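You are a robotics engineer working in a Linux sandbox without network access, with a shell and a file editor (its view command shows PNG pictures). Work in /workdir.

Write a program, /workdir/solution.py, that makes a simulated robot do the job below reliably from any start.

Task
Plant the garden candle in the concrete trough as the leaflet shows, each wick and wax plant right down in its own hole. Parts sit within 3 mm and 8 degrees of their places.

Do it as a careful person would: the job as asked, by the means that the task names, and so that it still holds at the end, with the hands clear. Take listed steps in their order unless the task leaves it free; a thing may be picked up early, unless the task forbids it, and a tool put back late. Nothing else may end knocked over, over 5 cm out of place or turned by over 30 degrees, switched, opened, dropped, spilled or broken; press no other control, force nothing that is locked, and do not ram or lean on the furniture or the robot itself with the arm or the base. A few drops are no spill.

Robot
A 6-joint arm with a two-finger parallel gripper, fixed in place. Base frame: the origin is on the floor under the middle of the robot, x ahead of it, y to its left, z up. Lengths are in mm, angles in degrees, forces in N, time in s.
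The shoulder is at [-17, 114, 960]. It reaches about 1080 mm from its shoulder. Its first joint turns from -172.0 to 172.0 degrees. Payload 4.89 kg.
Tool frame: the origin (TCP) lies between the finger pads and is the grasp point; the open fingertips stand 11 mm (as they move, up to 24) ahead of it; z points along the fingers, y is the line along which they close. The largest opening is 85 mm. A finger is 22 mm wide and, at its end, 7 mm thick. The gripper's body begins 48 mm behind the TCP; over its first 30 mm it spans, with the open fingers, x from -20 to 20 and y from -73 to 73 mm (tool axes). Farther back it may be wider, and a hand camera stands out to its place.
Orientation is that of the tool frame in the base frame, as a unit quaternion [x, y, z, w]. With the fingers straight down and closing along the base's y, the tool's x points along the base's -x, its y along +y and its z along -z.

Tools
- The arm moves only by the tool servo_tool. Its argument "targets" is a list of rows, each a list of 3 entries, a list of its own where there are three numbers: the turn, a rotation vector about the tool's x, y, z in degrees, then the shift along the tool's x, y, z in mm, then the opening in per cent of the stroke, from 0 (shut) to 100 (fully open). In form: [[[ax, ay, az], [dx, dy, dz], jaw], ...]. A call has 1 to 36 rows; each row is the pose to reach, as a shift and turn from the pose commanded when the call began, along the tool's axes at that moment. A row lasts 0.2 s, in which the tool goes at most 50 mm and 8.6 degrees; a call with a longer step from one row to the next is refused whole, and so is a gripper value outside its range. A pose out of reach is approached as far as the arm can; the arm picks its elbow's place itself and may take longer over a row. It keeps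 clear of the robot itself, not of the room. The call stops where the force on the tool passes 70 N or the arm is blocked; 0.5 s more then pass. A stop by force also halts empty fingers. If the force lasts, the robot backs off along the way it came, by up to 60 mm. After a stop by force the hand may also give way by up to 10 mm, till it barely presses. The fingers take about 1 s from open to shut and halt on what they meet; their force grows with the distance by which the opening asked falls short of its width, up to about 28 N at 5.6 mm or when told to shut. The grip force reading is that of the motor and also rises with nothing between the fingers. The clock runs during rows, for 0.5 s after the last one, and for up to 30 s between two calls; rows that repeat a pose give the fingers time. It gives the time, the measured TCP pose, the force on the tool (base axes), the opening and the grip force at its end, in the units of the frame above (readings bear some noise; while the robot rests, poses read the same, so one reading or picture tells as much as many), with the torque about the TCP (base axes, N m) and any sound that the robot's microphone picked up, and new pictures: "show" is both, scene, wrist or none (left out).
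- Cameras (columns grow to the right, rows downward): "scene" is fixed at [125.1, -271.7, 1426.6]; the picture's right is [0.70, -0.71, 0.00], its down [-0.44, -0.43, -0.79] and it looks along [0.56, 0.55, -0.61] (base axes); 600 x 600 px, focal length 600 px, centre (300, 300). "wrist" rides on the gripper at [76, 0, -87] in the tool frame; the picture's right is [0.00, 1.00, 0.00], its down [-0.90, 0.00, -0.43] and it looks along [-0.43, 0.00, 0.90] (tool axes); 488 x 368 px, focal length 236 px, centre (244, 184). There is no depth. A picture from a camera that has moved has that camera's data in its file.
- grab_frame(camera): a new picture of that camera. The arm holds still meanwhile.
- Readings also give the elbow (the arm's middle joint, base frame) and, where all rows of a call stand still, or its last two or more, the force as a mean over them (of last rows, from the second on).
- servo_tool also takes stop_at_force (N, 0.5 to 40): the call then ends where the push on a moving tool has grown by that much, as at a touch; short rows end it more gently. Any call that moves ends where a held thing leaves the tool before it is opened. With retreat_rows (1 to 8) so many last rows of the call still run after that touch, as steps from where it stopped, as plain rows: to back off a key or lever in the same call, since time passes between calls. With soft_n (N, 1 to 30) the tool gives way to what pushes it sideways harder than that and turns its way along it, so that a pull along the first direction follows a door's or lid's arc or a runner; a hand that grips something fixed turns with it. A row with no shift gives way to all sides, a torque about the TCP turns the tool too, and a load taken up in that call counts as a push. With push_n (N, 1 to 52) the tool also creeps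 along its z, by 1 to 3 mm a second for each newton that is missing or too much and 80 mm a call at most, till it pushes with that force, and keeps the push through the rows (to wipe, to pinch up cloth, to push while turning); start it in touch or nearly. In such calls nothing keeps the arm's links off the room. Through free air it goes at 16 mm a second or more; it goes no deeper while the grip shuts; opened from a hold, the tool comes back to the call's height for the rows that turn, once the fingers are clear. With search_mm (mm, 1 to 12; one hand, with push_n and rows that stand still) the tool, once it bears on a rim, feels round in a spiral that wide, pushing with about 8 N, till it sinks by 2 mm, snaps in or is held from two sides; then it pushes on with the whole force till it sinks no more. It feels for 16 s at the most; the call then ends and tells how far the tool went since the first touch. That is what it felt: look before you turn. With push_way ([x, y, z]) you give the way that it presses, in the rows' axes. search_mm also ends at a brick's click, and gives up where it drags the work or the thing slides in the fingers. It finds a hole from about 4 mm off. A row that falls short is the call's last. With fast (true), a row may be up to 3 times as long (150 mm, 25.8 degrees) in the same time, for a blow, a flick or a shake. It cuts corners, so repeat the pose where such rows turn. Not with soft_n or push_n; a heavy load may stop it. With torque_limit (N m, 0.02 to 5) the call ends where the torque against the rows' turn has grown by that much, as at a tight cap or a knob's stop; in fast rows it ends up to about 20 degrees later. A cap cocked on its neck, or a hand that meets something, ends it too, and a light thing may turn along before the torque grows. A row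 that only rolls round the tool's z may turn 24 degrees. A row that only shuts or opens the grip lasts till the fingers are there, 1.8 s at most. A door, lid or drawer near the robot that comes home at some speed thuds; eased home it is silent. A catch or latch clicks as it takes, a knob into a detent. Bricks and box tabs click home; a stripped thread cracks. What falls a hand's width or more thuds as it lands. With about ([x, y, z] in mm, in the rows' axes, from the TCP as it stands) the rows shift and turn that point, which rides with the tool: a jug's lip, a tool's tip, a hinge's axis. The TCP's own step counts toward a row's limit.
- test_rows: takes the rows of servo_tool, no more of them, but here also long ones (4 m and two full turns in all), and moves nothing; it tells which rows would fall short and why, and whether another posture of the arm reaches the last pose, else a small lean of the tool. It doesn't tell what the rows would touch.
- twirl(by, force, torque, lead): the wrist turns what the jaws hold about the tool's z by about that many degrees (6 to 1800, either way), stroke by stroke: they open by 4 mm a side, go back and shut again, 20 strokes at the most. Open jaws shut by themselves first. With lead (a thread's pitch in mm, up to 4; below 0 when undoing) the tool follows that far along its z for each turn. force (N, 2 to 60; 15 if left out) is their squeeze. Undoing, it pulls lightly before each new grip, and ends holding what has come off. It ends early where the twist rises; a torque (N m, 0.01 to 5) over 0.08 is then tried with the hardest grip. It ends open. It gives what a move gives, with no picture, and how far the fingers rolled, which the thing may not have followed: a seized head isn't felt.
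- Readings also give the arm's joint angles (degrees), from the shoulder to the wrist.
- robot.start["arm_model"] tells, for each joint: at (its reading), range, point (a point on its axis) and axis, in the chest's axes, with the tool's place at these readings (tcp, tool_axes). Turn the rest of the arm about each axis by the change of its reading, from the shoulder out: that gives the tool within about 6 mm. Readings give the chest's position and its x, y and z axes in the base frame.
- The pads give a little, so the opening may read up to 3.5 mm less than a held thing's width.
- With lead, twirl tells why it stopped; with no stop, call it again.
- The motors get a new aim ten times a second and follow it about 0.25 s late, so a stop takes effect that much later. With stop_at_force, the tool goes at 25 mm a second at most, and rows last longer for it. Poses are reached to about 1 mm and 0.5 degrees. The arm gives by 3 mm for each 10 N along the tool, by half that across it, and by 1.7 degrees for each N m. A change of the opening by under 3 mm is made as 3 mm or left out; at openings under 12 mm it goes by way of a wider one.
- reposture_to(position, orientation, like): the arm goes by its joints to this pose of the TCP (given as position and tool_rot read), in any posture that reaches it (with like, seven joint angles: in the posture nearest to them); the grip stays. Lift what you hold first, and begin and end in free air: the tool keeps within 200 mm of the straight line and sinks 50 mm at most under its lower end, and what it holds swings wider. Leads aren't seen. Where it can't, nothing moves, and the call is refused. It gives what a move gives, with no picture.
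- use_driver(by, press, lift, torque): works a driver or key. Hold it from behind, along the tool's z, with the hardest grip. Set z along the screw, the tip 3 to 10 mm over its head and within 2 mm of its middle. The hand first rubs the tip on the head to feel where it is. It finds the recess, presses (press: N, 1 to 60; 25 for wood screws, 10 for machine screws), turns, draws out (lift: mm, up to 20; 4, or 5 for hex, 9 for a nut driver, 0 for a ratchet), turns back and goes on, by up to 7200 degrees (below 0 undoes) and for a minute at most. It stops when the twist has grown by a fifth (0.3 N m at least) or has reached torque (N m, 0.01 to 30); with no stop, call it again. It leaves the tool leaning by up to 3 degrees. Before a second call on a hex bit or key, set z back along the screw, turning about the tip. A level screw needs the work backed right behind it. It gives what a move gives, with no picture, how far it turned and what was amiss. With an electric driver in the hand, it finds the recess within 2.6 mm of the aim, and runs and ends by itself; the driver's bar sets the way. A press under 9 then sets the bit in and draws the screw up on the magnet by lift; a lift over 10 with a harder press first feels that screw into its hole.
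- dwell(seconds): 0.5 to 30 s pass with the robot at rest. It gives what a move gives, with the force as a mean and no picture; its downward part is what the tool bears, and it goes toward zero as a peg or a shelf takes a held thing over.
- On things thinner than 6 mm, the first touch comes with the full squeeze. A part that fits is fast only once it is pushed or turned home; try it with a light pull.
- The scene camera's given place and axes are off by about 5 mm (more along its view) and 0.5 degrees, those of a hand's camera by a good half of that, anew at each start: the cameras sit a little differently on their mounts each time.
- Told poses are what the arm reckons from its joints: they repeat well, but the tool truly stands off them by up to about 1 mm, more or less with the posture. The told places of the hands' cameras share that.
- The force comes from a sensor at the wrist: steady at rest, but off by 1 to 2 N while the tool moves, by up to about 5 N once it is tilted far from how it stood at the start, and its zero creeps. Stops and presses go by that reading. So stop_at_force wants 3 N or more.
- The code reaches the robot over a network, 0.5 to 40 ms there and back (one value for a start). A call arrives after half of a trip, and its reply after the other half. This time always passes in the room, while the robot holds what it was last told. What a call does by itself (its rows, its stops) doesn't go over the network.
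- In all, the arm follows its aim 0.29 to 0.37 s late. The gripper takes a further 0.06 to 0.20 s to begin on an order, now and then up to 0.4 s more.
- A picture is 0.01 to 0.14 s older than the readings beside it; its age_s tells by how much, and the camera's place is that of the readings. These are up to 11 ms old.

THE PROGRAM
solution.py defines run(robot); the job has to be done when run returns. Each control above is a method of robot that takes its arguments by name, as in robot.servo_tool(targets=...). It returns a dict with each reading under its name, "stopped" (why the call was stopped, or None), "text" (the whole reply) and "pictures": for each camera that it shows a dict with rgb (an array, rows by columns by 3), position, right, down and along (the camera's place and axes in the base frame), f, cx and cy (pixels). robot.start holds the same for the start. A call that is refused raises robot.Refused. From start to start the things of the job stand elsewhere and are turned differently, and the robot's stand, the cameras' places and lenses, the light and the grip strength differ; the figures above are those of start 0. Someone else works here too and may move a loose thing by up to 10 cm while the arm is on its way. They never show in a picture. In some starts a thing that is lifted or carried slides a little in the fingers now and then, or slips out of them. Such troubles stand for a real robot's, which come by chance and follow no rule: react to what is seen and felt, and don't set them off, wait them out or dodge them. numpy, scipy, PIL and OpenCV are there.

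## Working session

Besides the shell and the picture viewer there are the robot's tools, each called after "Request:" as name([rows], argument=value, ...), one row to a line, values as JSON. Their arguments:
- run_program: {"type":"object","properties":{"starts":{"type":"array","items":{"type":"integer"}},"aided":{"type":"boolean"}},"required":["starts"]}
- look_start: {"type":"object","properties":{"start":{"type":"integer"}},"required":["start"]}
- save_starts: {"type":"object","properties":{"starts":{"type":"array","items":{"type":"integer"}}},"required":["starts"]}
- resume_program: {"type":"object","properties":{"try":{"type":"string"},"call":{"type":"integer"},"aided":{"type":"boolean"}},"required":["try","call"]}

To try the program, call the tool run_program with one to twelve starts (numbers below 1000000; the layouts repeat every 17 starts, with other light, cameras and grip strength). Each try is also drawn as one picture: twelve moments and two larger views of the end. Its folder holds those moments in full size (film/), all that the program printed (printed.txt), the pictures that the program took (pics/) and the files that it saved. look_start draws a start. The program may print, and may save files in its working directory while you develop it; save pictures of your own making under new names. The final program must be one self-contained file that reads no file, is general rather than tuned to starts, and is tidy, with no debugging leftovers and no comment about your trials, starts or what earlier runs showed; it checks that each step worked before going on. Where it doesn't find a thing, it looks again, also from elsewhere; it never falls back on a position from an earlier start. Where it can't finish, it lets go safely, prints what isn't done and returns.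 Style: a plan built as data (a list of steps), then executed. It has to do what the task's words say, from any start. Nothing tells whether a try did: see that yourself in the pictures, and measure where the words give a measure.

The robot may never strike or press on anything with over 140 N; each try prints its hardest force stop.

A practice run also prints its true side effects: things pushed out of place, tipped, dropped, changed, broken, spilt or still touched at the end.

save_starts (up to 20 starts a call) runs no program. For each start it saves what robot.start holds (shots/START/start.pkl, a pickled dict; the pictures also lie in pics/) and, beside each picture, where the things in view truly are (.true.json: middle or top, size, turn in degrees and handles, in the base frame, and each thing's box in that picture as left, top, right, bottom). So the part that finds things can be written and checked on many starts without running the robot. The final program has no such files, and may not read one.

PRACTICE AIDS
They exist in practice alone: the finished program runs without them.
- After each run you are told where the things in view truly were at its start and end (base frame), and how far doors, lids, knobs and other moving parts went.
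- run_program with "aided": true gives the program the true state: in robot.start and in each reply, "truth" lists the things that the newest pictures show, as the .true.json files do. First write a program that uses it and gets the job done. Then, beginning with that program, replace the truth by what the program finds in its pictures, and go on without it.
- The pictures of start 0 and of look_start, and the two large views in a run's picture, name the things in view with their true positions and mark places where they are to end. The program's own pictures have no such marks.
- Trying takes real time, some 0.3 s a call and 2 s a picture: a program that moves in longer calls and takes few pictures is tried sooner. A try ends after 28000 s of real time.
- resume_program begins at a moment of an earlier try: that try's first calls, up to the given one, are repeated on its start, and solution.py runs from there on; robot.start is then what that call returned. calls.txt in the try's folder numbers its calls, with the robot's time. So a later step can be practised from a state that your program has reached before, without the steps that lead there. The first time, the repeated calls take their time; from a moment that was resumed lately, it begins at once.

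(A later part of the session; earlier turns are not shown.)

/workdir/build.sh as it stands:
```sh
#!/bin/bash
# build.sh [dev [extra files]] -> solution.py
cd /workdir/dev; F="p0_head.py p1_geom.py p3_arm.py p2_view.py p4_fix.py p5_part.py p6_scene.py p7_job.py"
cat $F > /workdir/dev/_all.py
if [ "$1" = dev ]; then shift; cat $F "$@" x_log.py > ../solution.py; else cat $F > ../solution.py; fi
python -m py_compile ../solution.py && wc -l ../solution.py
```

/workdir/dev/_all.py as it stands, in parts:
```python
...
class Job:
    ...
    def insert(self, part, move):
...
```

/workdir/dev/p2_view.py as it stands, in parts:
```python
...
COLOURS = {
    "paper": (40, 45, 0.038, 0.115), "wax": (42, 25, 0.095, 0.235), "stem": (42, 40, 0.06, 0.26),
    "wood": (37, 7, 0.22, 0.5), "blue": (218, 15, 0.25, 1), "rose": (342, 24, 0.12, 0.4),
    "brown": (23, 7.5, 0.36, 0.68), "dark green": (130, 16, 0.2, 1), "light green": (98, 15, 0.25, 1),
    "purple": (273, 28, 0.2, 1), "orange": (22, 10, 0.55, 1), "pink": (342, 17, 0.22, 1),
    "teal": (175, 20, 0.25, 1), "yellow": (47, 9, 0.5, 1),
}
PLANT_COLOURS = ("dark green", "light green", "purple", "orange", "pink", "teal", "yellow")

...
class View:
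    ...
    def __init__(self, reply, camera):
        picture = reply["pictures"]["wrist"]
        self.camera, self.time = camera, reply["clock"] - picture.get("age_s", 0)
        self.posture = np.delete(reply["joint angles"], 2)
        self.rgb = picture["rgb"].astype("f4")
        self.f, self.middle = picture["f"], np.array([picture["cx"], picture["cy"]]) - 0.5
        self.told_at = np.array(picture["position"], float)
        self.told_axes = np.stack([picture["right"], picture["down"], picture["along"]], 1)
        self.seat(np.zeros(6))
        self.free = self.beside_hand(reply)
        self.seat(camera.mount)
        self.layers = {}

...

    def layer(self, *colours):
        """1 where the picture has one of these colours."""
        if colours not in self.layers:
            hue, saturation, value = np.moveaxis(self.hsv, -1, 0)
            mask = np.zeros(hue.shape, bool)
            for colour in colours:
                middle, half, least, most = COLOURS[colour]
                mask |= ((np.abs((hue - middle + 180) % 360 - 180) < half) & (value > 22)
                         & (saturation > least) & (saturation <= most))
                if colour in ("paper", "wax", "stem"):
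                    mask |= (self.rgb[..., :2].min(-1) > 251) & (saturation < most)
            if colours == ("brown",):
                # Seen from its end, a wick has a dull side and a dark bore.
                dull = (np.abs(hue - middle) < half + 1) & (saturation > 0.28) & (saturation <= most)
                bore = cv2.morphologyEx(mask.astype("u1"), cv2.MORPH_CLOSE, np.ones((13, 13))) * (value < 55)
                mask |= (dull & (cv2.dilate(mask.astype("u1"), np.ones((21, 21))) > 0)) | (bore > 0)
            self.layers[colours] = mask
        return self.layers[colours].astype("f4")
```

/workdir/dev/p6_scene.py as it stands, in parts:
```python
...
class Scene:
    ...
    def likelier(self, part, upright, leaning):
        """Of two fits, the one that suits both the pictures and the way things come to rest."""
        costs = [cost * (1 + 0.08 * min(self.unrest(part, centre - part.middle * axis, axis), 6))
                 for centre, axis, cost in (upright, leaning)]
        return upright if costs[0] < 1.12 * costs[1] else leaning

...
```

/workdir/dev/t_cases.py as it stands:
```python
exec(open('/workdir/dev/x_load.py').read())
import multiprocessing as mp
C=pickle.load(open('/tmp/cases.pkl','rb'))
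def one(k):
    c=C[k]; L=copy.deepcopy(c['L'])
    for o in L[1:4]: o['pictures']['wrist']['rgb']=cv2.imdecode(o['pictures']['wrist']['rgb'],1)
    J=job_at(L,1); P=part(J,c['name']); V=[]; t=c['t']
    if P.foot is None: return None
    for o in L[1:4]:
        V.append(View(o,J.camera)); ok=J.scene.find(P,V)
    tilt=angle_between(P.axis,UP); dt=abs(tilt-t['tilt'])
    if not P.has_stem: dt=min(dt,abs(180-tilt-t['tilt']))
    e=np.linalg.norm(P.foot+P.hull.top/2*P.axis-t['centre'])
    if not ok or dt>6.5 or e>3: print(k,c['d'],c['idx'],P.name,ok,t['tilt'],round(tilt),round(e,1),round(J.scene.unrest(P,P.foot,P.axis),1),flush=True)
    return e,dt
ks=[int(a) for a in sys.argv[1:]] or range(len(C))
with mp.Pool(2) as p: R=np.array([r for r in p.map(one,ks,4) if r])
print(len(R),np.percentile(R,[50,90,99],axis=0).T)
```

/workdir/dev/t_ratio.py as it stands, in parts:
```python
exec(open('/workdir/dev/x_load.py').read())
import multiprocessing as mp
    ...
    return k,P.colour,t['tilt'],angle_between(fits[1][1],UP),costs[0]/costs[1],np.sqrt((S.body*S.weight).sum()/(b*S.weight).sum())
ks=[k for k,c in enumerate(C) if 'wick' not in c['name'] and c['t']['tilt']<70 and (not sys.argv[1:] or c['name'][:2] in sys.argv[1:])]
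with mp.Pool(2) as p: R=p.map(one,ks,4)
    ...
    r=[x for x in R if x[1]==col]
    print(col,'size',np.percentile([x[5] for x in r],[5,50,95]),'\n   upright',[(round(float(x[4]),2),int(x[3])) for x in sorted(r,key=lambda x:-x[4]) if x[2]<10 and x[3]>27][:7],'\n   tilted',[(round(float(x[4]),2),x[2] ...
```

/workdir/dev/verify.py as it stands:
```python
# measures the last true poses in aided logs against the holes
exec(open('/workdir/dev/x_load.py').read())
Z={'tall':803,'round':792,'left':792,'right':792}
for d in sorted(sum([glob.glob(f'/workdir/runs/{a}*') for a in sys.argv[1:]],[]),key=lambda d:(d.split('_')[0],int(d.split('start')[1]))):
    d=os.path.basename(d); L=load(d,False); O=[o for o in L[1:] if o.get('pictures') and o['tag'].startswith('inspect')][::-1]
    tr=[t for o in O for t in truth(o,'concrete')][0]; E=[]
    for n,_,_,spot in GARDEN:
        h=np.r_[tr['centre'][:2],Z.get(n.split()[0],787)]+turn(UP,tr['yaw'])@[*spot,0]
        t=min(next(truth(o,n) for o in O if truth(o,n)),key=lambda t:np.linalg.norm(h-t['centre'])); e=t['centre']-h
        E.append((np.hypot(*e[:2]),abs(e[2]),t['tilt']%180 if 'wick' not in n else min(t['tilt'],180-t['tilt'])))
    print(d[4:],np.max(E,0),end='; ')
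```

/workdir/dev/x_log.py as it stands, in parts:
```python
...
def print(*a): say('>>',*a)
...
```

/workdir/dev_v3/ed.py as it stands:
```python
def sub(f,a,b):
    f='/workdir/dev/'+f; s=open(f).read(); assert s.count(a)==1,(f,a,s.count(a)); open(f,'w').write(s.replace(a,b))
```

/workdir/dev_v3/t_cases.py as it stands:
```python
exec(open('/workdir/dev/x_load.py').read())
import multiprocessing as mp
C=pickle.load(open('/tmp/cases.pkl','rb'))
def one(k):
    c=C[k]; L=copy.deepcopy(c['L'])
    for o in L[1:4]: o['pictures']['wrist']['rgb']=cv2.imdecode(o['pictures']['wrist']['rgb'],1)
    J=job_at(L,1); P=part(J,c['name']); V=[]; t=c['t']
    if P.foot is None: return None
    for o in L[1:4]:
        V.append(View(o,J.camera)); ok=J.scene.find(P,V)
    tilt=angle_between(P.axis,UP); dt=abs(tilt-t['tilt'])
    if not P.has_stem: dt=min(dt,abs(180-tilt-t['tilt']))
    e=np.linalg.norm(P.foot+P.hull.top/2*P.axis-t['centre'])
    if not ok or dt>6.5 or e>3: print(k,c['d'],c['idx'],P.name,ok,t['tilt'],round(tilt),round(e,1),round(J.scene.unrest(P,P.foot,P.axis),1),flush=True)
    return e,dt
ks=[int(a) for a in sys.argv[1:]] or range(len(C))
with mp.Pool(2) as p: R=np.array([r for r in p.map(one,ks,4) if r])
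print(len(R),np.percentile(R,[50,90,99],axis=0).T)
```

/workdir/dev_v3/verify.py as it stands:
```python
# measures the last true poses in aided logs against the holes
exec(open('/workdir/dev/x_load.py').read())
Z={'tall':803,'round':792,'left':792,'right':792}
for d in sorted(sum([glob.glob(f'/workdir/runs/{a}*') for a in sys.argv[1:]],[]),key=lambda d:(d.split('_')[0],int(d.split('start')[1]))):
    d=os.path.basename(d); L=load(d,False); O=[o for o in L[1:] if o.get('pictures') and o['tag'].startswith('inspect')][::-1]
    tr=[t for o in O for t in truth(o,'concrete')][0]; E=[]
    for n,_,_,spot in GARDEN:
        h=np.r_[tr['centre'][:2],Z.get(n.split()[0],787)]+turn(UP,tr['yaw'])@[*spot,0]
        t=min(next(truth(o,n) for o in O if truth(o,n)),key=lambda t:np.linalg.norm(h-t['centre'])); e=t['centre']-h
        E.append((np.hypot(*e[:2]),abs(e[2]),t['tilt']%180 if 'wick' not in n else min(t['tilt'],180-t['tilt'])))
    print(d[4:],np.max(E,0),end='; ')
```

```bash
cd /workdir && export OMP_NUM_THREADS=1 && cp dev/p2_view.py /tmp/p2_view.bak && cat > /tmp/e5.py <<'EOF'
import sys; sys.path.insert(0,'/workdir/dev')
from ed import sub
s=open('/workdir/dev/p2_view.py').read()
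i=s.index('    def layer(self, *colours):')
s=s[:i]+'''    def mask(self, colour):
        """Where the picture has this colour."""
        if colour not in self.masks:
            hue, saturation, value = np.moveaxis(self.hsv, -1, 0)
            middle, half, least, most = COLOURS[colour]
            possible = (np.abs((hue - middle + 180) % 360 - 180) < half) & (value > 22) & (saturation <= most)
            mask = possible & (saturation > least)
            if colour in ("paper", "wax", "stem"):
                mask |= (self.rgb[..., :2].min(-1) > 251) & (saturation < most)
            if colour in FRINGES:
                reach, least = FRINGES[colour]
                mask |= possible & (saturation > least) & (cv2.dilate(mask.astype("u1"), None, iterations=reach) > 0)
            if colour == "brown":
                bore = cv2.morphologyEx(mask.astype("u1"), cv2.MORPH_CLOSE, None, iterations=6) * (value < 55)
                mask |= bore > 0
            self.masks[colour] = mask
        return self.masks[colour]

    def layer(self, *colours):
        """1 where the picture has one of these colours."""
        return functools.reduce(np.logical_or, map(self.mask, colours), 0 * self.free).astype("f4")
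'''
s=s.replace('self.layers = {}','self.masks = {}')
s=s.replace('''PLANT_COLOURS =''','''# Colours that pale toward a thing's edge: within so many pixels of it, this saturation is enough.
FRINGES = {"brown": (10, 0.28), "orange": (2, 0.38), "yellow": (1, 0.38)}
PLANT_COLOURS =''')
s=s.replace('"brown": (23, 7.5, 0.36, 0.68)','"brown": (23, 8, 0.36, 0.68)')
open('/workdir/dev/p2_view.py','w').write(s)
EOF
python /tmp/e5.py; ./build.sh dev; python dev/t_ratio.py or ye; python dev/t_wick2.py
```

```text
1839 ../solution.py
orange size [0.98 0.99 1.01] 
   upright [(0.97, 53), (0.92, 53), (0.74, 31), (0.73, 30)] 
   tilted [(1.18, 47, 48), (1.21, 49, 45), (1.37, 47, 46), (1.41, 48, 50), (1.46, 47, 42), (1.64, 47, 47), (2.33, 47, 45)]
yellow size [0.97 0.98 1.  ] 
   upright [] 
   tilted [(1.64, 54, 52), (1.69, 57, 40), (2.56, 58, 54), (2.85, 57, 53), (3.3, 42, 41), (3.81, 51, 49), (3.89, 51, 50)]
771 0 15 (np.int64(16), array([0.47, 0.5 , 0.63])) (np.int64(2), array([0.73, 0.74, 0.78]))
771 15 25 (np.int64(85), array([0.66, 0.74, 0.84])) (np.int64(1), array([0.82, 0.82, 0.82]))
771 25 40 (np.int64(49), array([0.63, 0.71, 0.86])) (np.int64(4), array([0.73, 0.73, 0.78]))
771 40 90 (np.int64(33), array([0.62, 0.71, 0.88])) (np.int64(9), array([0.68, 0.69, 0.82]))
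792 0 15 (np.int64(70), array([0.63, 0.67, 0.79])) (np.int64(15), array([0.72, 0.74, 0.8 ]))
792 15 25 (np.int64(101), array([0.53, 0.73, 0.82])) (np.int64(31), array([0.63, 0.71, 0.82]))
792 25 40 (np.int64(132), array([0.65, 0.75, 0.86])) (np.int64(100), array([0.65, 0.7 , 0.82]))
792 40 90 (np.int64(80), array([0.65, 0.71, 0.84])) (np.int64(120), array([0.5 , 0.58, 0.78]))
12 848
```

```bash
cd /workdir && export OMP_NUM_THREADS=1 && sed -i 's/costs\[0\] < 1.12 \* costs\[1\]/costs[0] < 1.1 * costs[1]/' dev/p6_scene.py && ./build.sh dev && python dev/t_cases.py && python dev/t_over.py 014 015 018 019 022 | awk '$3!="[]"{print} {s+=$2} END{print "mean cpu", s/NR}'
```

```text
1839 ../solution.py
199 015_start8 [269, 272, 273] purple rosette True 90 82 1.4 0.0
269 018_start21 [114, 116, 117] orange rosette True 90 81 0.7 0.0
432 019_start15 [204, 206, 207] purple rosette True 60 53 0.3 0.0
459 019_start29 [147, 150, 151] round cactus True 90 77 1.1 0.0
537 [[0.8 1.4 2.2]
 [0.  2.1 5.2]]
014_start2 6.2 ['teal r e10 tilt 137->0']
014_start6 6.4 ['round  e4 tilt 0->39', 'yellow e3 tilt 0->36']
015_start5 4.5 ['pink b e5 tilt 0->54']
018_start19 4.0 ['teal r e19 tilt 137->0']
018_start23 4.4 ['round  e4 tilt 0->50']
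018_start28 4.1 ['round  e5 tilt 0->179', 'orange e7 tilt 0->60', 'yellow e6 tilt 0->56']
018_start33 4.0 ['pink b e1 tilt 0->53']
019_start2 6.6 ['teal r e13 tilt 137->0']
022_start1702 5.5 ['round  e6 tilt 0->44', 'teal r e19 tilt 137->0']
022_start1706 4.3 ['round  e4 tilt 0->42']
mean cpu 4.66757
```

```bash
cd /workdir; ./build.sh dev x_drop.py; rm -rf dev_v3; cp -r dev dev_v3
```

```text
1862 ../solution.py
```

Request:
run_program(starts=[3400,3401,3403,3404,3406,3407,3411,3416], aided=true)

```text
start 3400: the program ran to its end; ended at 790 s after 295 calls; force stops 0; side effects: none; picture: runs/023_start3400/film.png
truly, at the start (base frame, mm): concrete candle trough middle [816.0, 220.0, 763.0], turned -95.0 degrees; tall wax cactus middle [687.0, 313.0, 775.0], turned 107.0 degrees; purple wax rosette middle [606.0, -72.0, 759.0], turned 71.0 degrees; round wax cactus middle [966.0, 495.0, 764.0], turned -84.0 degrees; orange wax rosette middle [646.0, 401.0, 759.0], turned -171.0 degrees; pink wax bloom middle [589.0, 205.0, 759.0], turned 123.0 degrees; teal wax rosette middle [745.0, -61.0, 756.0], turned -35.0 degrees; yellow wax bloom middle [659.0, 195.0, 759.0], turned -174.0 degrees; wooden tube wick middle [733.0, 532.0, 771.0], turned -84.0 degrees; wooden tube wick middle [739.0, 475.0, 771.0], turned -84.0 degrees; plant board middle [778.0, 9.0, 750.0], turned -95.0 degrees; blue taper box middle [698.0, -150.0, 753.0], turned 2.0 degrees; pink melt box middle [673.0, -235.0, 757.0], turned -4.0 degrees
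truly, at the end (base frame, mm): concrete candle trough middle [816.0, 221.0, 763.0], turned -95.0 degrees; tall wax cactus middle [850.0, 298.0, 803.0], turned 106.0 degrees; purple wax rosette middle [845.0, 245.0, 787.0], turned 45.0 degrees; round wax cactus middle [841.0, 192.0, 792.0], turned -166.0 degrees; orange wax rosette middle [836.0, 138.0, 787.0], turned -119.0 degrees; pink wax bloom middle [798.0, 315.0, 787.0], turned 48.0 degrees; teal wax rosette middle [791.0, 223.0, 787.0], turned 45.0 degrees; yellow wax bloom middle [782.0, 130.0, 787.0], turned 171.0 degrees; wooden tube wick middle [807.0, 268.0, 792.0], turned -113.0 degrees; wooden tube wick middle [798.0, 175.0, 792.0], turned -130.0 degrees
truly, parts that move: brown carton left wall turns from 90 (shut) to 0 (open) degrees: 2 at the start, 2 to 2 on the way, 2 at the end; brown carton left bottom flap turns from 90 (shut) to 0 (open) degrees: 0 at the start, 0 to 0 on the way, 0 at the end; brown carton left top flap turns from 90 (shut) to 0 (open) degrees: 0 at the start, 0 to 0 on the way, 0 at the end
>> All wicks and plants are in their holes.

start 3401: the program ran to its end; ended at 1115 s after 371 calls; force stops 0; side effects: garden barrel on the floor; picture: runs/023_start3401/film.png
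truly, at the start (base frame, mm): concrete candle trough middle [671.0, 257.0, 763.0], turned 88.0 degrees; purple wax rosette middle [682.0, -100.0, 759.0], turned -25.0 degrees; round wax cactus middle [457.0, 259.0, 764.0], turned 101.0 degrees; orange wax rosette middle [600.0, 600.0, 759.0], turned -29.0 degrees; pink wax bloom middle [528.0, 114.0, 759.0], turned 164.0 degrees; teal wax rosette middle [530.0, 196.0, 759.0], turned 137.0 degrees; yellow wax bloom middle [499.0, 337.0, 759.0], turned 102.0 degrees; wooden tube wick middle [578.0, 495.0, 771.0], turned -90.0 degrees; wooden tube wick middle [577.0, 437.0, 771.0], turned -90.0 degrees; plant board middle [608.0, 15.0, 750.0], turned -90.0 degrees; garden candle leaflet middle [855.0, 376.0, 873.0], turned -87.0 degrees; blue taper box middle [548.0, -150.0, 753.0], turned 2.0 degrees; plant board middle [578.0, 466.0, 750.0], turned -90.0 degrees; white votive box middle [708.0, -205.0, 760.0], turned -82.0 degrees
truly, at the end (base frame, mm): concrete candle trough middle [671.0, 257.0, 763.0], turned 88.0 degrees; purple wax rosette middle [643.0, 231.0, 787.0], turned 140.0 degrees; round wax cactus middle [117.0, 463.0, 17.0], turned 158.0 degrees; orange wax rosette middle [646.0, 338.0, 787.0], turned 61.0 degrees; pink wax bloom middle [695.0, 164.0, 787.0], turned 92.0 degrees; teal wax rosette middle [697.0, 256.0, 787.0], turned -93.0 degrees; yellow wax bloom middle [700.0, 349.0, 787.0], turned 131.0 degrees; wooden tube wick middle [686.0, 304.0, 792.0], turned -84.0 degrees; wooden tube wick middle [684.0, 210.0, 792.0], turned -105.0 degrees; plant board middle [608.0, 15.0, 750.0], turned -90.0 degrees; plant board middle [578.0, 466.0, 750.0], turned -90.0 degrees
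truly, parts that move: brown carton left bottom flap turns from 90 (shut) to 0 (open) degrees: 0 at the start, 0 to 0 on the way, 0 at the end; brown carton left wall turns from 90 (shut) to 0 (open) degrees: 2 at the start, 2 to 2 on the way, 2 at the end; brown carton left top flap turns from 90 (shut) to 0 (open) degrees: 0 at the start, 0 to 0 on the way, 0 at the end; brown carton front top flap turns from 90 (shut) to 0 (open) degrees: 0 at the start, 0 to 0 on the way, 0 at the end; brown carton back wall turns from 90 (shut) to 0 (open) degrees: 178 at the start, 178 to 178 on the way, 178 at the end; brown carton front bottom flap turns from 90 (shut) to 0 (open) degrees: 0 at the start, 0 to 0 on the way, 0 at the end; brown carton back top flap turns from 90 (shut) to 0 (open) degrees: 0 at the start, 0 to 0 on the way, 0 at the end; brown carton back bottom flap turns from 90 (shut) to 0 (open) degrees: 0 at the start, 0 to 0 on the way, 0 at the end
>> Not done: round cactus

start 3403: the program ran to its end; ended at 836 s after 311 calls; force stops 0; side effects: none; picture: runs/023_start3403/film.png
truly, at the start (base frame, mm): concrete candle trough middle [753.0, 278.0, 763.0], turned -90.0 degrees; tall wax cactus middle [576.0, 38.0, 775.0], turned 131.0 degrees; purple wax rosette middle [577.0, 207.0, 759.0], turned 170.0 degrees; round wax cactus middle [733.0, 654.0, 759.0], turned -33.0 degrees; orange wax rosette middle [597.0, 332.0, 759.0], turned -150.0 degrees; pink wax bloom middle [603.0, -31.0, 759.0], turned 126.0 degrees; teal wax rosette middle [646.0, 185.0, 759.0], turned -75.0 degrees; yellow wax bloom middle [585.0, 422.0, 759.0], turned 75.0 degrees; wooden tube wick middle [653.0, 579.0, 771.0], turned -96.0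 degrees; wooden tube wick middle [647.0, 521.0, 771.0], turned -96.0 degrees; pink melt box middle [623.0, -185.0, 757.0], turned -4.0 degrees; blue taper box middle [648.0, -100.0, 753.0], turned 2.0 degrees; brown carton left bottom flap middle [593.0, -325.0, 748.0], turned to 0.0 degrees (shut 90.0, open 0.0); brown carton front bottom flap middle [589.0, -355.0, 742.0], turned to 0.0 degrees (shut 90.0, open 0.0); brown carton left wall middle [678.0, -325.0, 748.0], turned to 2.0 degrees (shut 90.0, open 0.0); plant board middle [708.0, 65.0, 750.0], turned -90.0 degrees
truly, at the end (base frame, mm): concrete candle trough middle [753.0, 279.0, 763.0], turned -90.0 degrees; round wax cactus middle [780.0, 251.0, 792.0], turned -91.0 degrees; orange wax rosette middle [779.0, 198.0, 787.0], turned -150.0 degrees; yellow wax bloom middle [727.0, 185.0, 787.0], turned 30.0 degrees; wooden tube wick middle [739.0, 231.0, 792.0], turned 104.0 degrees; plant board middle [708.0, 65.0, 750.0], turned -90.0 degrees
truly, parts that move: brown carton left bottom flap turns from 90 (shut) to 0 (open) degrees: 0 at the start, 0 to 0 on the way, 0 at the end; brown carton front bottom flap turns from 90 (shut) to 0 (open) degrees: 0 at the start, 0 to 0 on the way, 0 at the end; brown carton left wall turns from 90 (shut) to 0 (open) degrees: 2 at the start, 2 to 2 on the way, 2 at the end; brown carton left top flap turns from 90 (shut) to 0 (open) degrees: 0 at the start, 0 to 0 on the way, 0 at the end; brown carton front top flap turns from 90 (shut) to 0 (open) degrees: 0 at the start, 0 to 0 on the way, 0 at the end
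>> All wicks and plants are in their holes.

start 3404: the program ran to its end; ended at 1056 s after 388 calls; force stops 0; side effects: none; picture: runs/023_start3404/film.png
truly, at the start (base frame, mm): concrete candle trough middle [617.0, 147.0, 763.0], turned 2.0 degrees; tall wax cactus middle [740.0, 251.0, 775.0], turned -100.0 degrees; purple wax rosette middle [645.0, -79.0, 759.0], turned -14.0 degrees; round wax cactus middle [615.0, 251.0, 764.0], turned 178.0 degrees; orange wax rosette middle [703.0, 306.0, 759.0], turned -14.0 degrees; pink wax bloom middle [522.0, 260.0, 759.0], turned 128.0 degrees; teal wax rosette middle [805.0, -2.0, 759.0], turned 100.0 degrees; yellow wax bloom middle [602.0, 625.0, 759.0], turned 128.0 degrees; wooden tube wick middle [573.0, 457.0, 771.0], turned -74.0 degrees; wooden tube wick middle [589.0, 401.0, 771.0], turned -74.0 degrees; pink melt box middle [573.0, -235.0, 757.0], turned -4.0 degrees; blue taper box middle [598.0, -150.0, 753.0], turned 2.0 degrees; brown carton left bottom flap middle [543.0, -375.0, 748.0], turned to 0.0 degrees (shut 90.0, open 0.0); brown carton left wall middle [628.0, -375.0, 748.0], turned to 2.0 degrees (shut 90.0, open 0.0); brown carton front bottom flap middle [539.0, -405.0, 742.0], turned to 0.0 degrees (shut 90.0, open 0.0); white votive box middle [758.0, -205.0, 760.0], turned -82.0 degrees
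truly, at the end (base frame, mm): concrete candle trough middle [617.0, 147.0, 763.0], turned 2.0 degrees; tall wax cactus middle [537.0, 172.0, 803.0], turned 169.0 degrees; purple wax rosette middle [589.0, 173.0, 787.0], turned -73.0 degrees; round wax cactus middle [644.0, 174.0, 792.0], turned -105.0 degrees; orange wax rosette middle [697.0, 176.0, 787.0], turned 31.0 degrees; pink wax bloom middle [525.0, 118.0, 787.0], turned -23.0 degrees; teal wax rosette middle [618.0, 121.0, 787.0], turned 160.0 degrees; yellow wax bloom middle [711.0, 124.0, 787.0], turned 54.0 degrees; wooden tube wick middle [665.0, 134.0, 792.0], turned -118.0 degrees; wooden tube wick middle [571.0, 132.0, 792.0], turned -107.0 degrees; plant board middle [581.0, 429.0, 750.0], turned -74.0 degrees; plant board middle [658.0, 15.0, 750.0], turned -90.0 degrees
truly, parts that move: brown carton left bottom flap turns from 90 (shut) to 0 (open) degrees: 0 at the start, 0 to 0 on the way, 0 at the end; brown carton left wall turns from 90 (shut) to 0 (open) degrees: 2 at the start, 2 to 2 on the way, 2 at the end; brown carton front bottom flap turns from 90 (shut) to 0 (open) degrees: 0 at the start, 0 to 0 on the way, 0 at the end; brown carton left top flap turns from 90 (shut) to 0 (open) degrees: 0 at the start, 0 to 0 on the way, 0 at the end; brown carton front top flap turns from 90 (shut) to 0 (open) degrees: 0 at the start, 0 to 0 on the way, 0 at the end
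>> All wicks and plants are in their holes.

start 3406: the program ran to its end; ended at 852 s after 316 calls; force stops 0; side effects: none; picture: runs/023_start3406/film.png
truly, at the start (base frame, mm): concrete candle trough middle [701.0, 299.0, 763.0], turned 173.0 degrees; tall wax cactus middle [815.0, 154.0, 775.0], turned -169.0 degrees; purple wax rosette middle [730.0, 150.0, 759.0], turned 130.0 degrees; round wax cactus middle [894.0, 393.0, 764.0], turned -34.0 degrees; orange wax rosette middle [572.0, 505.0, 759.0], turned 112.0 degrees; pink wax bloom middle [566.0, -59.0, 759.0], turned -77.0 degrees; teal wax rosette middle [601.0, 160.0, 759.0], turned -105.0 degrees; yellow wax bloom middle [692.0, 631.0, 759.0], turned 162.0 degrees; wooden tube wick middle [708.0, 494.0, 771.0], turned -90.0 degrees; wooden tube wick middle [708.0, 436.0, 771.0], turned -90.0 degrees
truly, at the end (base frame, mm): concrete candle trough middle [701.0, 299.0, 763.0], turned 173.0 degrees; tall wax cactus middle [777.0, 263.0, 803.0], turned -168.0 degrees; purple wax rosette middle [725.0, 269.0, 787.0], turned 176.0 degrees; round wax cactus middle [671.0, 276.0, 792.0], turned -123.0 degrees; orange wax rosette middle [619.0, 282.0, 787.0], turned 149.0 degrees; pink wax bloom middle [796.0, 314.0, 787.0], turned -16.0 degrees; teal wax rosette middle [704.0, 325.0, 787.0], turned 179.0 degrees; yellow wax bloom middle [612.0, 336.0, 787.0], turned -138.0 degrees; wooden tube wick middle [656.0, 319.0, 792.0], turned -134.0 degrees; wooden tube wick middle [750.0, 307.0, 792.0], turned -97.0 degrees
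truly, parts that move: brown carton left bottom flap turns from 90 (shut) to 0 (open) degrees: 0 at the start, 0 to 0 on the way, 0 at the end; brown carton left top flap turns from 90 (shut) to 0 (open) degrees: 0 at the start, 0 to 0 on the way, 0 at the end; brown carton left wall turns from 90 (shut) to 0 (open) degrees: 2 at the start, 2 to 2 on the way, 2 at the end
>> All wicks and plants are in their holes.

start 3407: the program ran to its end; ended at 871 s after 313 calls; force stops 0; side effects: none; picture: runs/023_start3407/film.png
truly, at the start (base frame, mm): concrete candle trough middle [769.0, 260.0, 763.0], turned -90.0 degrees; tall wax cactus middle [818.0, -104.0, 775.0], turned 102.0 degrees; purple wax rosette middle [726.0, -102.0, 761.0], turned 157.0 degrees; round wax cactus middle [657.0, 208.0, 764.0], turned 145.0 degrees; orange wax rosette middle [712.0, 612.0, 759.0], turned -156.0 degrees; pink wax bloom middle [555.0, 94.0, 759.0], turned -128.0 degrees; teal wax rosette middle [809.0, 109.0, 759.0], turned 5.0 degrees; yellow wax bloom middle [557.0, 304.0, 759.0], turned -125.0 degrees; wooden tube wick middle [743.0, 512.0, 771.0], turned -82.0 degrees; wooden tube wick middle [752.0, 454.0, 771.0], turned -82.0 degrees
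truly, at the end (base frame, mm): concrete candle trough middle [770.0, 260.0, 763.0], turned -90.0 degrees; tall wax cactus middle [796.0, 340.0, 803.0], turned 118.0 degrees; purple wax rosette middle [797.0, 288.0, 787.0], turned -135.0 degrees; round wax cactus middle [796.0, 234.0, 792.0], turned 161.0 degrees; orange wax rosette middle [797.0, 181.0, 787.0], turned -81.0 degrees; pink wax bloom middle [743.0, 353.0, 787.0], turned -143.0 degrees; teal wax rosette middle [744.0, 260.0, 787.0], turned -59.0 degrees; yellow wax bloom middle [744.0, 167.0, 787.0], turned 116.0 degrees; wooden tube wick middle [756.0, 213.0, 792.0], turned 180.0 degrees; wooden tube wick middle [756.0, 307.0, 792.0], turned -100.0 degrees
truly, parts that move: brown carton left bottom flap turns from 90 (shut) to 0 (open) degrees: 0 at the start, 0 to 0 on the way, 0 at the end; brown carton left wall turns from 90 (shut) to 0 (open) degrees: 2 at the start, 2 to 2 on the way, 2 at the end; brown carton left top flap turns from 90 (shut) to 0 (open) degrees: 0 at the start, 0 to 0 on the way, 0 at the end; brown carton front top flap turns from 90 (shut) to 0 (open) degrees: 0 at the start, 0 to 0 on the way, 0 at the end
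>> All wicks and plants are in their holes.

start 3411: the program ran to its end; ended at 894 s after 324 calls; force stops 0; side effects: none; picture: runs/023_start3411/film.png
truly, at the start (base frame, mm): concrete candle trough middle [772.0, 243.0, 763.0], turned -89.0 degrees; tall wax cactus middle [803.0, -31.0, 752.0], turned 87.0 degrees; purple wax rosette middle [606.0, 159.0, 760.0], turned -169.0 degrees; round wax cactus middle [568.0, 465.0, 764.0], turned -166.0 degrees; orange wax rosette middle [733.0, 639.0, 759.0], turned -58.0 degrees; pink wax bloom middle [651.0, 230.0, 759.0], turned 94.0 degrees; teal wax rosette middle [582.0, -80.0, 759.0], turned 11.0 degrees; yellow wax bloom middle [573.0, 307.0, 759.0], turned 30.0 degrees; wooden tube wick middle [735.0, 514.0, 771.0], turned -86.0 degrees; wooden tube wick middle [740.0, 457.0, 771.0], turned -86.0 degrees; plant board middle [738.0, 485.0, 750.0], turned -86.0 degrees
truly, at the end (base frame, mm): concrete candle trough middle [772.0, 243.0, 763.0], turned -89.0 degrees; tall wax cactus middle [798.0, 323.0, 803.0], turned -45.0 degrees; purple wax rosette middle [798.0, 271.0, 787.0], turned -119.0 degrees; round wax cactus middle [799.0, 216.0, 792.0], turned -162.0 degrees; orange wax rosette middle [800.0, 163.0, 787.0], turned 105.0 degrees; pink wax bloom middle [745.0, 335.0, 787.0], turned 60.0 degrees; teal wax rosette middle [746.0, 242.0, 787.0], turned 167.0 degrees; yellow wax bloom middle [747.0, 149.0, 787.0], turned -180.0 degrees; wooden tube wick middle [758.0, 196.0, 792.0], turned -114.0 degrees; wooden tube wick middle [757.0, 290.0, 792.0], turned -113.0 degrees; plant board middle [671.0, 19.0, 750.0], turned -93.0 degrees
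truly, parts that move: brown carton left bottom flap turns from 90 (shut) to 0 (open) degrees: 0 at the start, 0 to 0 on the way, 0 at the end; brown carton left top flap turns from 90 (shut) to 0 (open) degrees: 0 at the start, 0 to 0 on the way, 0 at the end; brown carton left wall turns from 90 (shut) to 0 (open) degrees: 2 at the start, 2 to 2 on the way, 2 at the end
>> All wicks and plants are in their holes.

start 3416: the program ran to its end; ended at 936 s after 341 calls; force stops 0; side effects: none; picture: runs/023_start3416/film.png
truly, at the start (base frame, mm): concrete candle trough middle [699.0, 250.0, 763.0], turned 43.0 degrees; tall wax cactus middle [648.0, -88.0, 775.0], turned 161.0 degrees; purple wax rosette middle [723.0, 154.0, 760.0], turned -140.0 degrees; round wax cactus middle [568.0, 525.0, 764.0], turned -178.0 degrees; orange wax rosette middle [884.0, 485.0, 759.0], turned -158.0 degrees; pink wax bloom middle [795.0, -81.0, 759.0], turned 141.0 degrees; teal wax rosette middle [547.0, -17.0, 759.0], turned -28.0 degrees; yellow wax bloom middle [740.0, 593.0, 759.0], turned -120.0 degrees; wooden tube wick middle [708.0, 494.0, 771.0], turned -90.0 degrees; wooden tube wick middle [708.0, 436.0, 771.0], turned -90.0 degrees
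truly, at the end (base frame, mm): concrete candle trough middle [699.0, 250.0, 763.0], turned 43.0 degrees; tall wax cactus middle [623.0, 215.0, 803.0], turned 132.0 degrees; purple wax rosette middle [661.0, 251.0, 787.0], turned 0.0 degrees; round wax cactus middle [700.0, 288.0, 792.0], turned 137.0 degrees; orange wax rosette middle [739.0, 324.0, 787.0], turned 20.0 degrees; pink wax bloom middle [649.0, 167.0, 787.0], turned 80.0 degrees; teal wax rosette middle [717.0, 231.0, 787.0], turned 2.0 degrees; yellow wax bloom middle [785.0, 294.0, 787.0], turned -135.0 degrees; wooden tube wick middle [743.0, 272.0, 792.0], turned -151.0 degrees; wooden tube wick middle [675.0, 207.0, 792.0], turned -90.0 degrees
truly, parts that move: brown carton left bottom flap turns from 90 (shut) to 0 (open) degrees: 0 at the start, 0 to 0 on the way, 0 at the end; brown carton left top flap turns from 90 (shut) to 0 (open) degrees: 0 at the start, 0 to 0 on the way, 0 at the end; brown carton left wall turns from 90 (shut) to 0 (open) degrees: 2 at the start, 2 to 2 on the way, 2 at the end; brown carton front top flap turns from 90 (shut) to 0 (open) degrees: 0 at the start, 0 to 0 on the way, 0 at the end
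>> All wicks and plants are in their holes.
```

```bash
cd /workdir && export OMP_NUM_THREADS=1 && python dev/rep.py 023; python dev/verify.py 023; python - <<'EOF'
exec(open('/workdir/dev/x_load.py').read())
T=open('/workdir/runs/023_start3401/trace.txt').read().split('\n')
k=[i for i,l in enumerate(T) if 'DROP round' in l][-1]
print('\n'.join(l[:170] for l in T[k-8:k+6]))
EOF
```

```text
023_start3400 296 calls 789.6 s press -0.5 -0.0 OK | #50 DROP right wick; #110 DROP orange rosette; #164 purple 178 rest 135; #178 purple 135 rest 90; #193 purple 89 rest 48; #208 purple 48 ; #230 teal 43 
023_start3401 372 calls 1115.1 s press -0.3 0.1 FAILED | #112 DROP purple rosette; #149 DROP round cactus; #156 round 95 rest 90; #172 round 87 ; #180 DROP round cactus; #203 round cactus: it is nowhere to be seen; #225 round cactus: it is nowhere to be seen; #280 DROP pink bloom; #289 pink 89 rest 62; #304 pink 52 ; #316 F[-10.   2.  16.] insert; #347 round cactus: it is nowhere to be seen; #370 round cactus: it is nowhere to be seen; #371 Not done: round cactus
023_start3403 312 calls 835.6 s press -0.0 0.6 OK | #27 left wick: it slipped from the fingers; #64 DROP right wick; #71 right wick 83 ; #78 DROP right wick; #85 right wick 89 ; #91 DROP right wick; #100 right wick 90 ; #107 DROP right wick; #115 right wick 90 ; #126 search right  [-2.5, 4.1, -11.2] 13s; #139 round 121 rest 90; #155 round 87 ; #169 search round  [-2.0, 1.6, -10.7] 4s
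023_start3404 389 calls 1055.5 s press -1.2 10.3 OK | #71 DROP tall cactus; #80 tall 91 ends rest 90; #96 tall 89 ; #103 DROP tall cactus; #112 tall 92 ; #156 round 171 rest 121; #171 round 88 ; #199 DROP purple rosette; #207 purple 178 rest 135; #222 purple 133 rest 90; #238 purple 89 ; #246 DROP purple rosette; #257 purple 46 ; #274 purple rosette: its top is felt 10.3 mm from where it belongs; #280 purple 82 rest 48; #297 purple 48 
023_start3406 317 calls 851.6 s press -1.1 -0.4 OK | #25 DROP right wick; #32 right wick 90 ; #39 DROP right wick; #47 right wick 89 ; #54 DROP right wick; #64 right wick 90 ; #72 DROP right wick; #82 right wick 81 ; #83 right wick: it seems to have been moved; #88 right wick 81 ; #243 teal 180 rest 135; #259 teal 137 rest 90; #274 teal 87 
023_start3407 314 calls 870.7 s press -1.3 -0.9 OK | #29 DROP right wick; #37 right wick 90 ; #43 DROP right wick; #51 right wick 90 ; #58 DROP right wick; #69 right wick 89 ; #114 purple 155 rest 90; #120 DROP purple rosette; #127 purple 164 rest 90; #143 purple 89 ; #231 teal 86 rest 48; #246 teal 46 
023_start3411 325 calls 893.6 s press -0.6 -0.2 OK | #67 purple 134 rest 90; #73 DROP purple rosette; #80 purple 135 rest 90 drift 2.3; #95 purple 89 ; #106 search purple [-1.0, -0.1, -10.8] 3s; #119 tall 89 ; #125 DROP tall cactus; #134 tall 90 ; #162 DROP orange rosette; #172 orange 54 ; #180 DROP orange rosette; #190 orange 46 ; #217 round 90 ; #241 pink 131 rest 90; #256 pink 90 ; #267 search pink b [-2.2, 1.5, -12.4] 5s
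023_start3416 342 calls 936.0 s press -1.1 -0.3 OK | #28 DROP right wick; #35 right wick 90 DRAW; #46 right wick 90 ; #52 DROP right wick; #74 right wick 90 ; #85 search right  [4.2, -3.5, -5.8] 17s; #89 right wick: it doesn't stand in its hole; #93 right wick 81 ; #138 purple 134 rest 90; #153 purple 89 ; #166 search purple [-0.2, -0.8, -10.7] 3s; #186 DROP orange rosette; #193 orange 44 ; #266 DROP yellow bloom; #274 yellow 86 
start3400 [1.7 0.  0. ]; start3401 [557.7 775.   90. ]; start3403 [1.1 0.  0. ]; start3404 [1.6 0.  0. ]; start3406 [0.9 0.  0. ]; start3407 [1.1 0.  0. ]; start3411 [1.2 0.  0. ]; start3416 [0.7 0.  0. ]; #173 round  bring/shift/pick t 465.5 cpu 0.9 [834.8, 5.5, 800.9] tilt 42 F [0.0, 0.9, -1.2] w 47.2 P  
#174 round  bring/shift/pick t 466.6 cpu 0.1 [830.5, 13.3, 789.2] tilt 42 F [-1.0, 1.1, -1.2] w 47.2   
#175 round  bring/shift/pick t 468.5 cpu 0.0 [820.1, 31.5, 768.8] tilt 42 F [-1.0, 0.6, 0.0] w 47.2   
#176 round  bring/shift/pick t 469.4 cpu 0.0 [820.1, 31.5, 767.7] tilt 42 F [-0.7, 0.7, -1.2] w 47.2   
#177 round  bring/shift/pick t 470.6 cpu 0.0 [820.1, 31.4, 767.4] tilt 42 F [-0.3, 1.1, -0.2] w 32.8   
#178 round  bring/shift/pick t 472.1 cpu 0.0 [819.7, 31.4, 802.2] tilt 42 F [-0.7, 1.3, -1.2] w 32.8   
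#179 round  insert/find_hole/look_at t 478.1 cpu 0.5 [590.6, 259.1, 836.6] tilt 35 F [-0.8, -1.3, 1.6] w 32.8 P  
#180 round  bring/shift/insert t 480.4 cpu 0.2 [601.1, 265.7, 846.9] tilt 36 F [-1.4, -1.2, 2.1] w 39.7   
>> DROP round cactus
#181 round  bring/shift/insert t 481.9 cpu 0.0 [601.1, 265.7, 847.0] tilt 36 F [-0.8, -1.2, 2.2] w 0.0 P  
>> round cactus: it slipped from the fingers
#182 round  leads/look_over/look_at t 484.4 cpu 0.1 [620.5, 299.4, 986.9] tilt 5 F [-1.2, 0.3, -0.2] w 0.0 P  
#183 round  leads/look_over/look_at t 489.0 cpu 0.1 [584.4, 153.5, 960.6] tilt 29 F [0.6, 0.6, -0.2] w 0.0 P  
#184 round  examine/close_views/look_at t 495.7 cpu 1.4 [623.9, 166.8, 887.2] tilt 3 F [-1.0, 0.9, 0.4] w 0.0 P  
```

```bash
cd /workdir && export OMP_NUM_THREADS=1 && python dev/mk_cases.py 015 018 019 022 023 | grep -v '^\[' | tail -8 | cut -c1-300; sed -i "s/c\['t'\]\['tilt'\]<70 and/(c['t']['tilt']<70 or c['t']['tilt']>150) and/; s/for x in sorted(r,key=lambda x:x\[4\]) if x\[2\]>=10\]\[:7\])/for x in sorted(r,key=lambda x:x[4]) if x[2]>=10][:7],'\\\\n   head',[(round(float(x[4]),2),x[2],int(x[3])) for x in r if x[2]>150])/" dev/t_ratio.py && python dev/t_ratio.py
```

```text
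018_start23 [139, 141, 143] orange rosette 0 29 2.7 z 759.0
018_start23 [163, 165, 166] orange rosette 49 0 2.9 z 796.0
019_start15 [204, 206, 207] purple rosette 60 53 0.3 z 798.0
019_start29 [147, 150, 151] round cactus 90 77 1.1 z 798.0
022_start1702 [102, 104, 106] orange rosette 0 37 4.2 z 759.0
023_start3404 [153, 155, 156] round cactus 0 171 6.7 z 764.0
023_start3404 [253, 256, 257] purple rosette 47 46 4.6 z 796.0
579
dark green size [0.89 0.93 0.96] 
   upright [] 
   tilted [] 
   head []
light green size [0.95 0.97 0.99] 
   upright [(1.23, 170), (1.08, 172), (0.87, 170), (0.85, 173), (0.84, 172), (0.82, 172), (0.8, 176)] 
   tilted [] 
   head []
orange size [0.98 0.99 1.01] 
   upright [(1.05, 40), (0.98, 39), (0.97, 53), (0.92, 53), (0.74, 31), (0.73, 30)] 
   tilted [(1.18, 47, 48), (1.21, 49, 45), (1.25, 47, 43), (1.37, 47, 46), (1.4, 47, 50), (1.41, 48, 50), (1.46, 47, 42)] 
   head []
pink size [0.96 0.99 1.  ] 
   upright [] 
   tilted [(1.42, 51, 49), (1.64, 180, 179), (1.75, 57, 56), (1.93, 51, 51), (3.73, 58, 56), (3.74, 180, 178), (5.02, 57, 53)] 
   head [(7.76, 180, 179), (3.74, 180, 178), (1.64, 180, 179)]
purple size [0.97 0.99 1.01] 
   upright [] 
   tilted [(1.44, 47, 48), (1.55, 55, 58), (1.56, 180, 179), (1.58, 47, 46), (1.66, 47, 46), (1.79, 60, 52), (2.03, 47, 47)] 
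   head [(4.54, 180, 179), (3.97, 171, 172), (4.72, 180, 177), (3.93, 157, 155), (4.77, 180, 179), (3.8, 180, 179), (1.56, 180, 179), (4.99, 180, 178), (3.05, 157, 155), (3.23, 165, 164)]
teal size [0.97 0.98 0.99] 
   upright [(0.71, 30)] 
   tilted [(1.39, 34, 30), (1.53, 46, 44), (1.65, 46, 45), (1.65, 46, 45), (1.9, 46, 45), (2.02, 46, 45), (2.18, 45, 44)] 
   head [(2.98, 180, 179), (3.98, 180, 179), (4.38, 180, 178), (4.21, 180, 178), (4.66, 180, 179)]
yellow size [0.97 0.98 1.  ] 
   upright [] 
   tilted [(1.64, 54, 52), (1.69, 57, 40), (2.56, 58, 54), (2.85, 57, 53), (3.3, 42, 41), (3.81, 51, 49), (3.89, 51, 50)] 
   head []
```

```bash
cd /workdir && ls && cat build.sh && grep -n "def likelier" -A40 dev/p6_scene.py
```

```text
__pycache__
build.sh
dev
dev_v1
dev_v2
dev_v3
pics
runs
shots
solution.py
start0
#!/bin/bash
# build.sh [dev [extra files]] -> solution.py
cd /workdir/dev; F="p0_head.py p1_geom.py p3_arm.py p2_view.py p4_fix.py p5_part.py p6_scene.py p7_job.py"
cat $F > /workdir/dev/_all.py
if [ "$1" = dev ]; then shift; cat $F "$@" x_log.py > ../solution.py; else cat $F > ../solution.py; fi
python -m py_compile ../solution.py && wc -l ../solution.py
110:    def likelier(self, part, upright, leaning):
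111-        """Of two fits, the one that suits both the pictures and the way things come to rest."""
112-        costs = [cost * (1 + 0.08 * min(self.unrest(part, centre - part.middle * axis, axis), 6))
113-                 for centre, axis, cost in (upright, leaning)]
114-        return upright if costs[0] < 1.1 * costs[1] else leaning
115-
116-    def find(self, part, views, agreeing=np.min):
117-        """Sets the part's pose from these views; false if they don't show it."""
118-        around = self.trough.pose if part.last_seen is None else part.last_seen
119-        guesses = part.guesses(part.keeping_pace(views), self.solids(), self.decoys(part), self.region, around[:2])
120-        found = []
121-        before = [] if part.foot is None else [(part.centre, part.axis)]
122-        for guess, known in itertools.chain(before, zip(guesses, [None] * 10)):
123-            seeing = [view for view in views if view.sample(view.free, guess[None, None])[1].item() > 0.5]
124-            seeing = sorted(seeing, key=lambda view: np.linalg.norm(view.at - guess))[:4]
125-            if not seeing:
126-                continue
127-            centre, axis, _ = self.likelier(part, *self.sighting(part, seeing, guess, None).search(guess, known))
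128-            foot, axis, overlaps = self.refit(part, seeing, centre, axis if part.has_stem or axis[2] > 0 else -axis)
129-            if len(overlaps) and all(twin.distance(foot + part.middle * axis) > 3 for twin in self.twins(part)):
130-                doubt = min(0.015 * self.unrest(part, foot, axis), 0.3 if len(overlaps) > 1 else 0.1)
131-                found.append((agreeing(overlaps) - 0.1 / len(overlaps) - doubt, foot, axis))
132-                if found[-1][0] > 0.62:
133-                    break
134-        quality, foot, axis = max(found, key=lambda item: item[0], default=(0, None, None))
135-        if quality > (0.5 if agreeing is np.min else 0.4):
136-            part.foot, part.axis = foot, axis
137-            return True
138-        return False
139-
140-    def gaps(self, centres, radii, without=()):
141-        """The free room round each set of balls. Fingers may come closer to flat tops than to the rest."""
142-        x, y, z = np.moveaxis(centres, -1, 0)
143-        room = np.minimum(np.minimum(z - TABLE + 2, self.left - 4 - y), self.front + self.DEEP - x)
144-        room = np.minimum(room - radii, self.ENOUGH).ravel()
145-        points, radii = centres.reshape(-1, 3), np.broadcast_to(radii, x.shape).ravel()
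146-        reach = radii + self.ENOUGH
147-        for k, thing in enumerate(self.solids(without) + self.placed(without)):
148-            low, high = thing.bounds
149-            near = np.flatnonzero(points[:, 2] - reach < high[2])
150-            for i in (0, 1):
```

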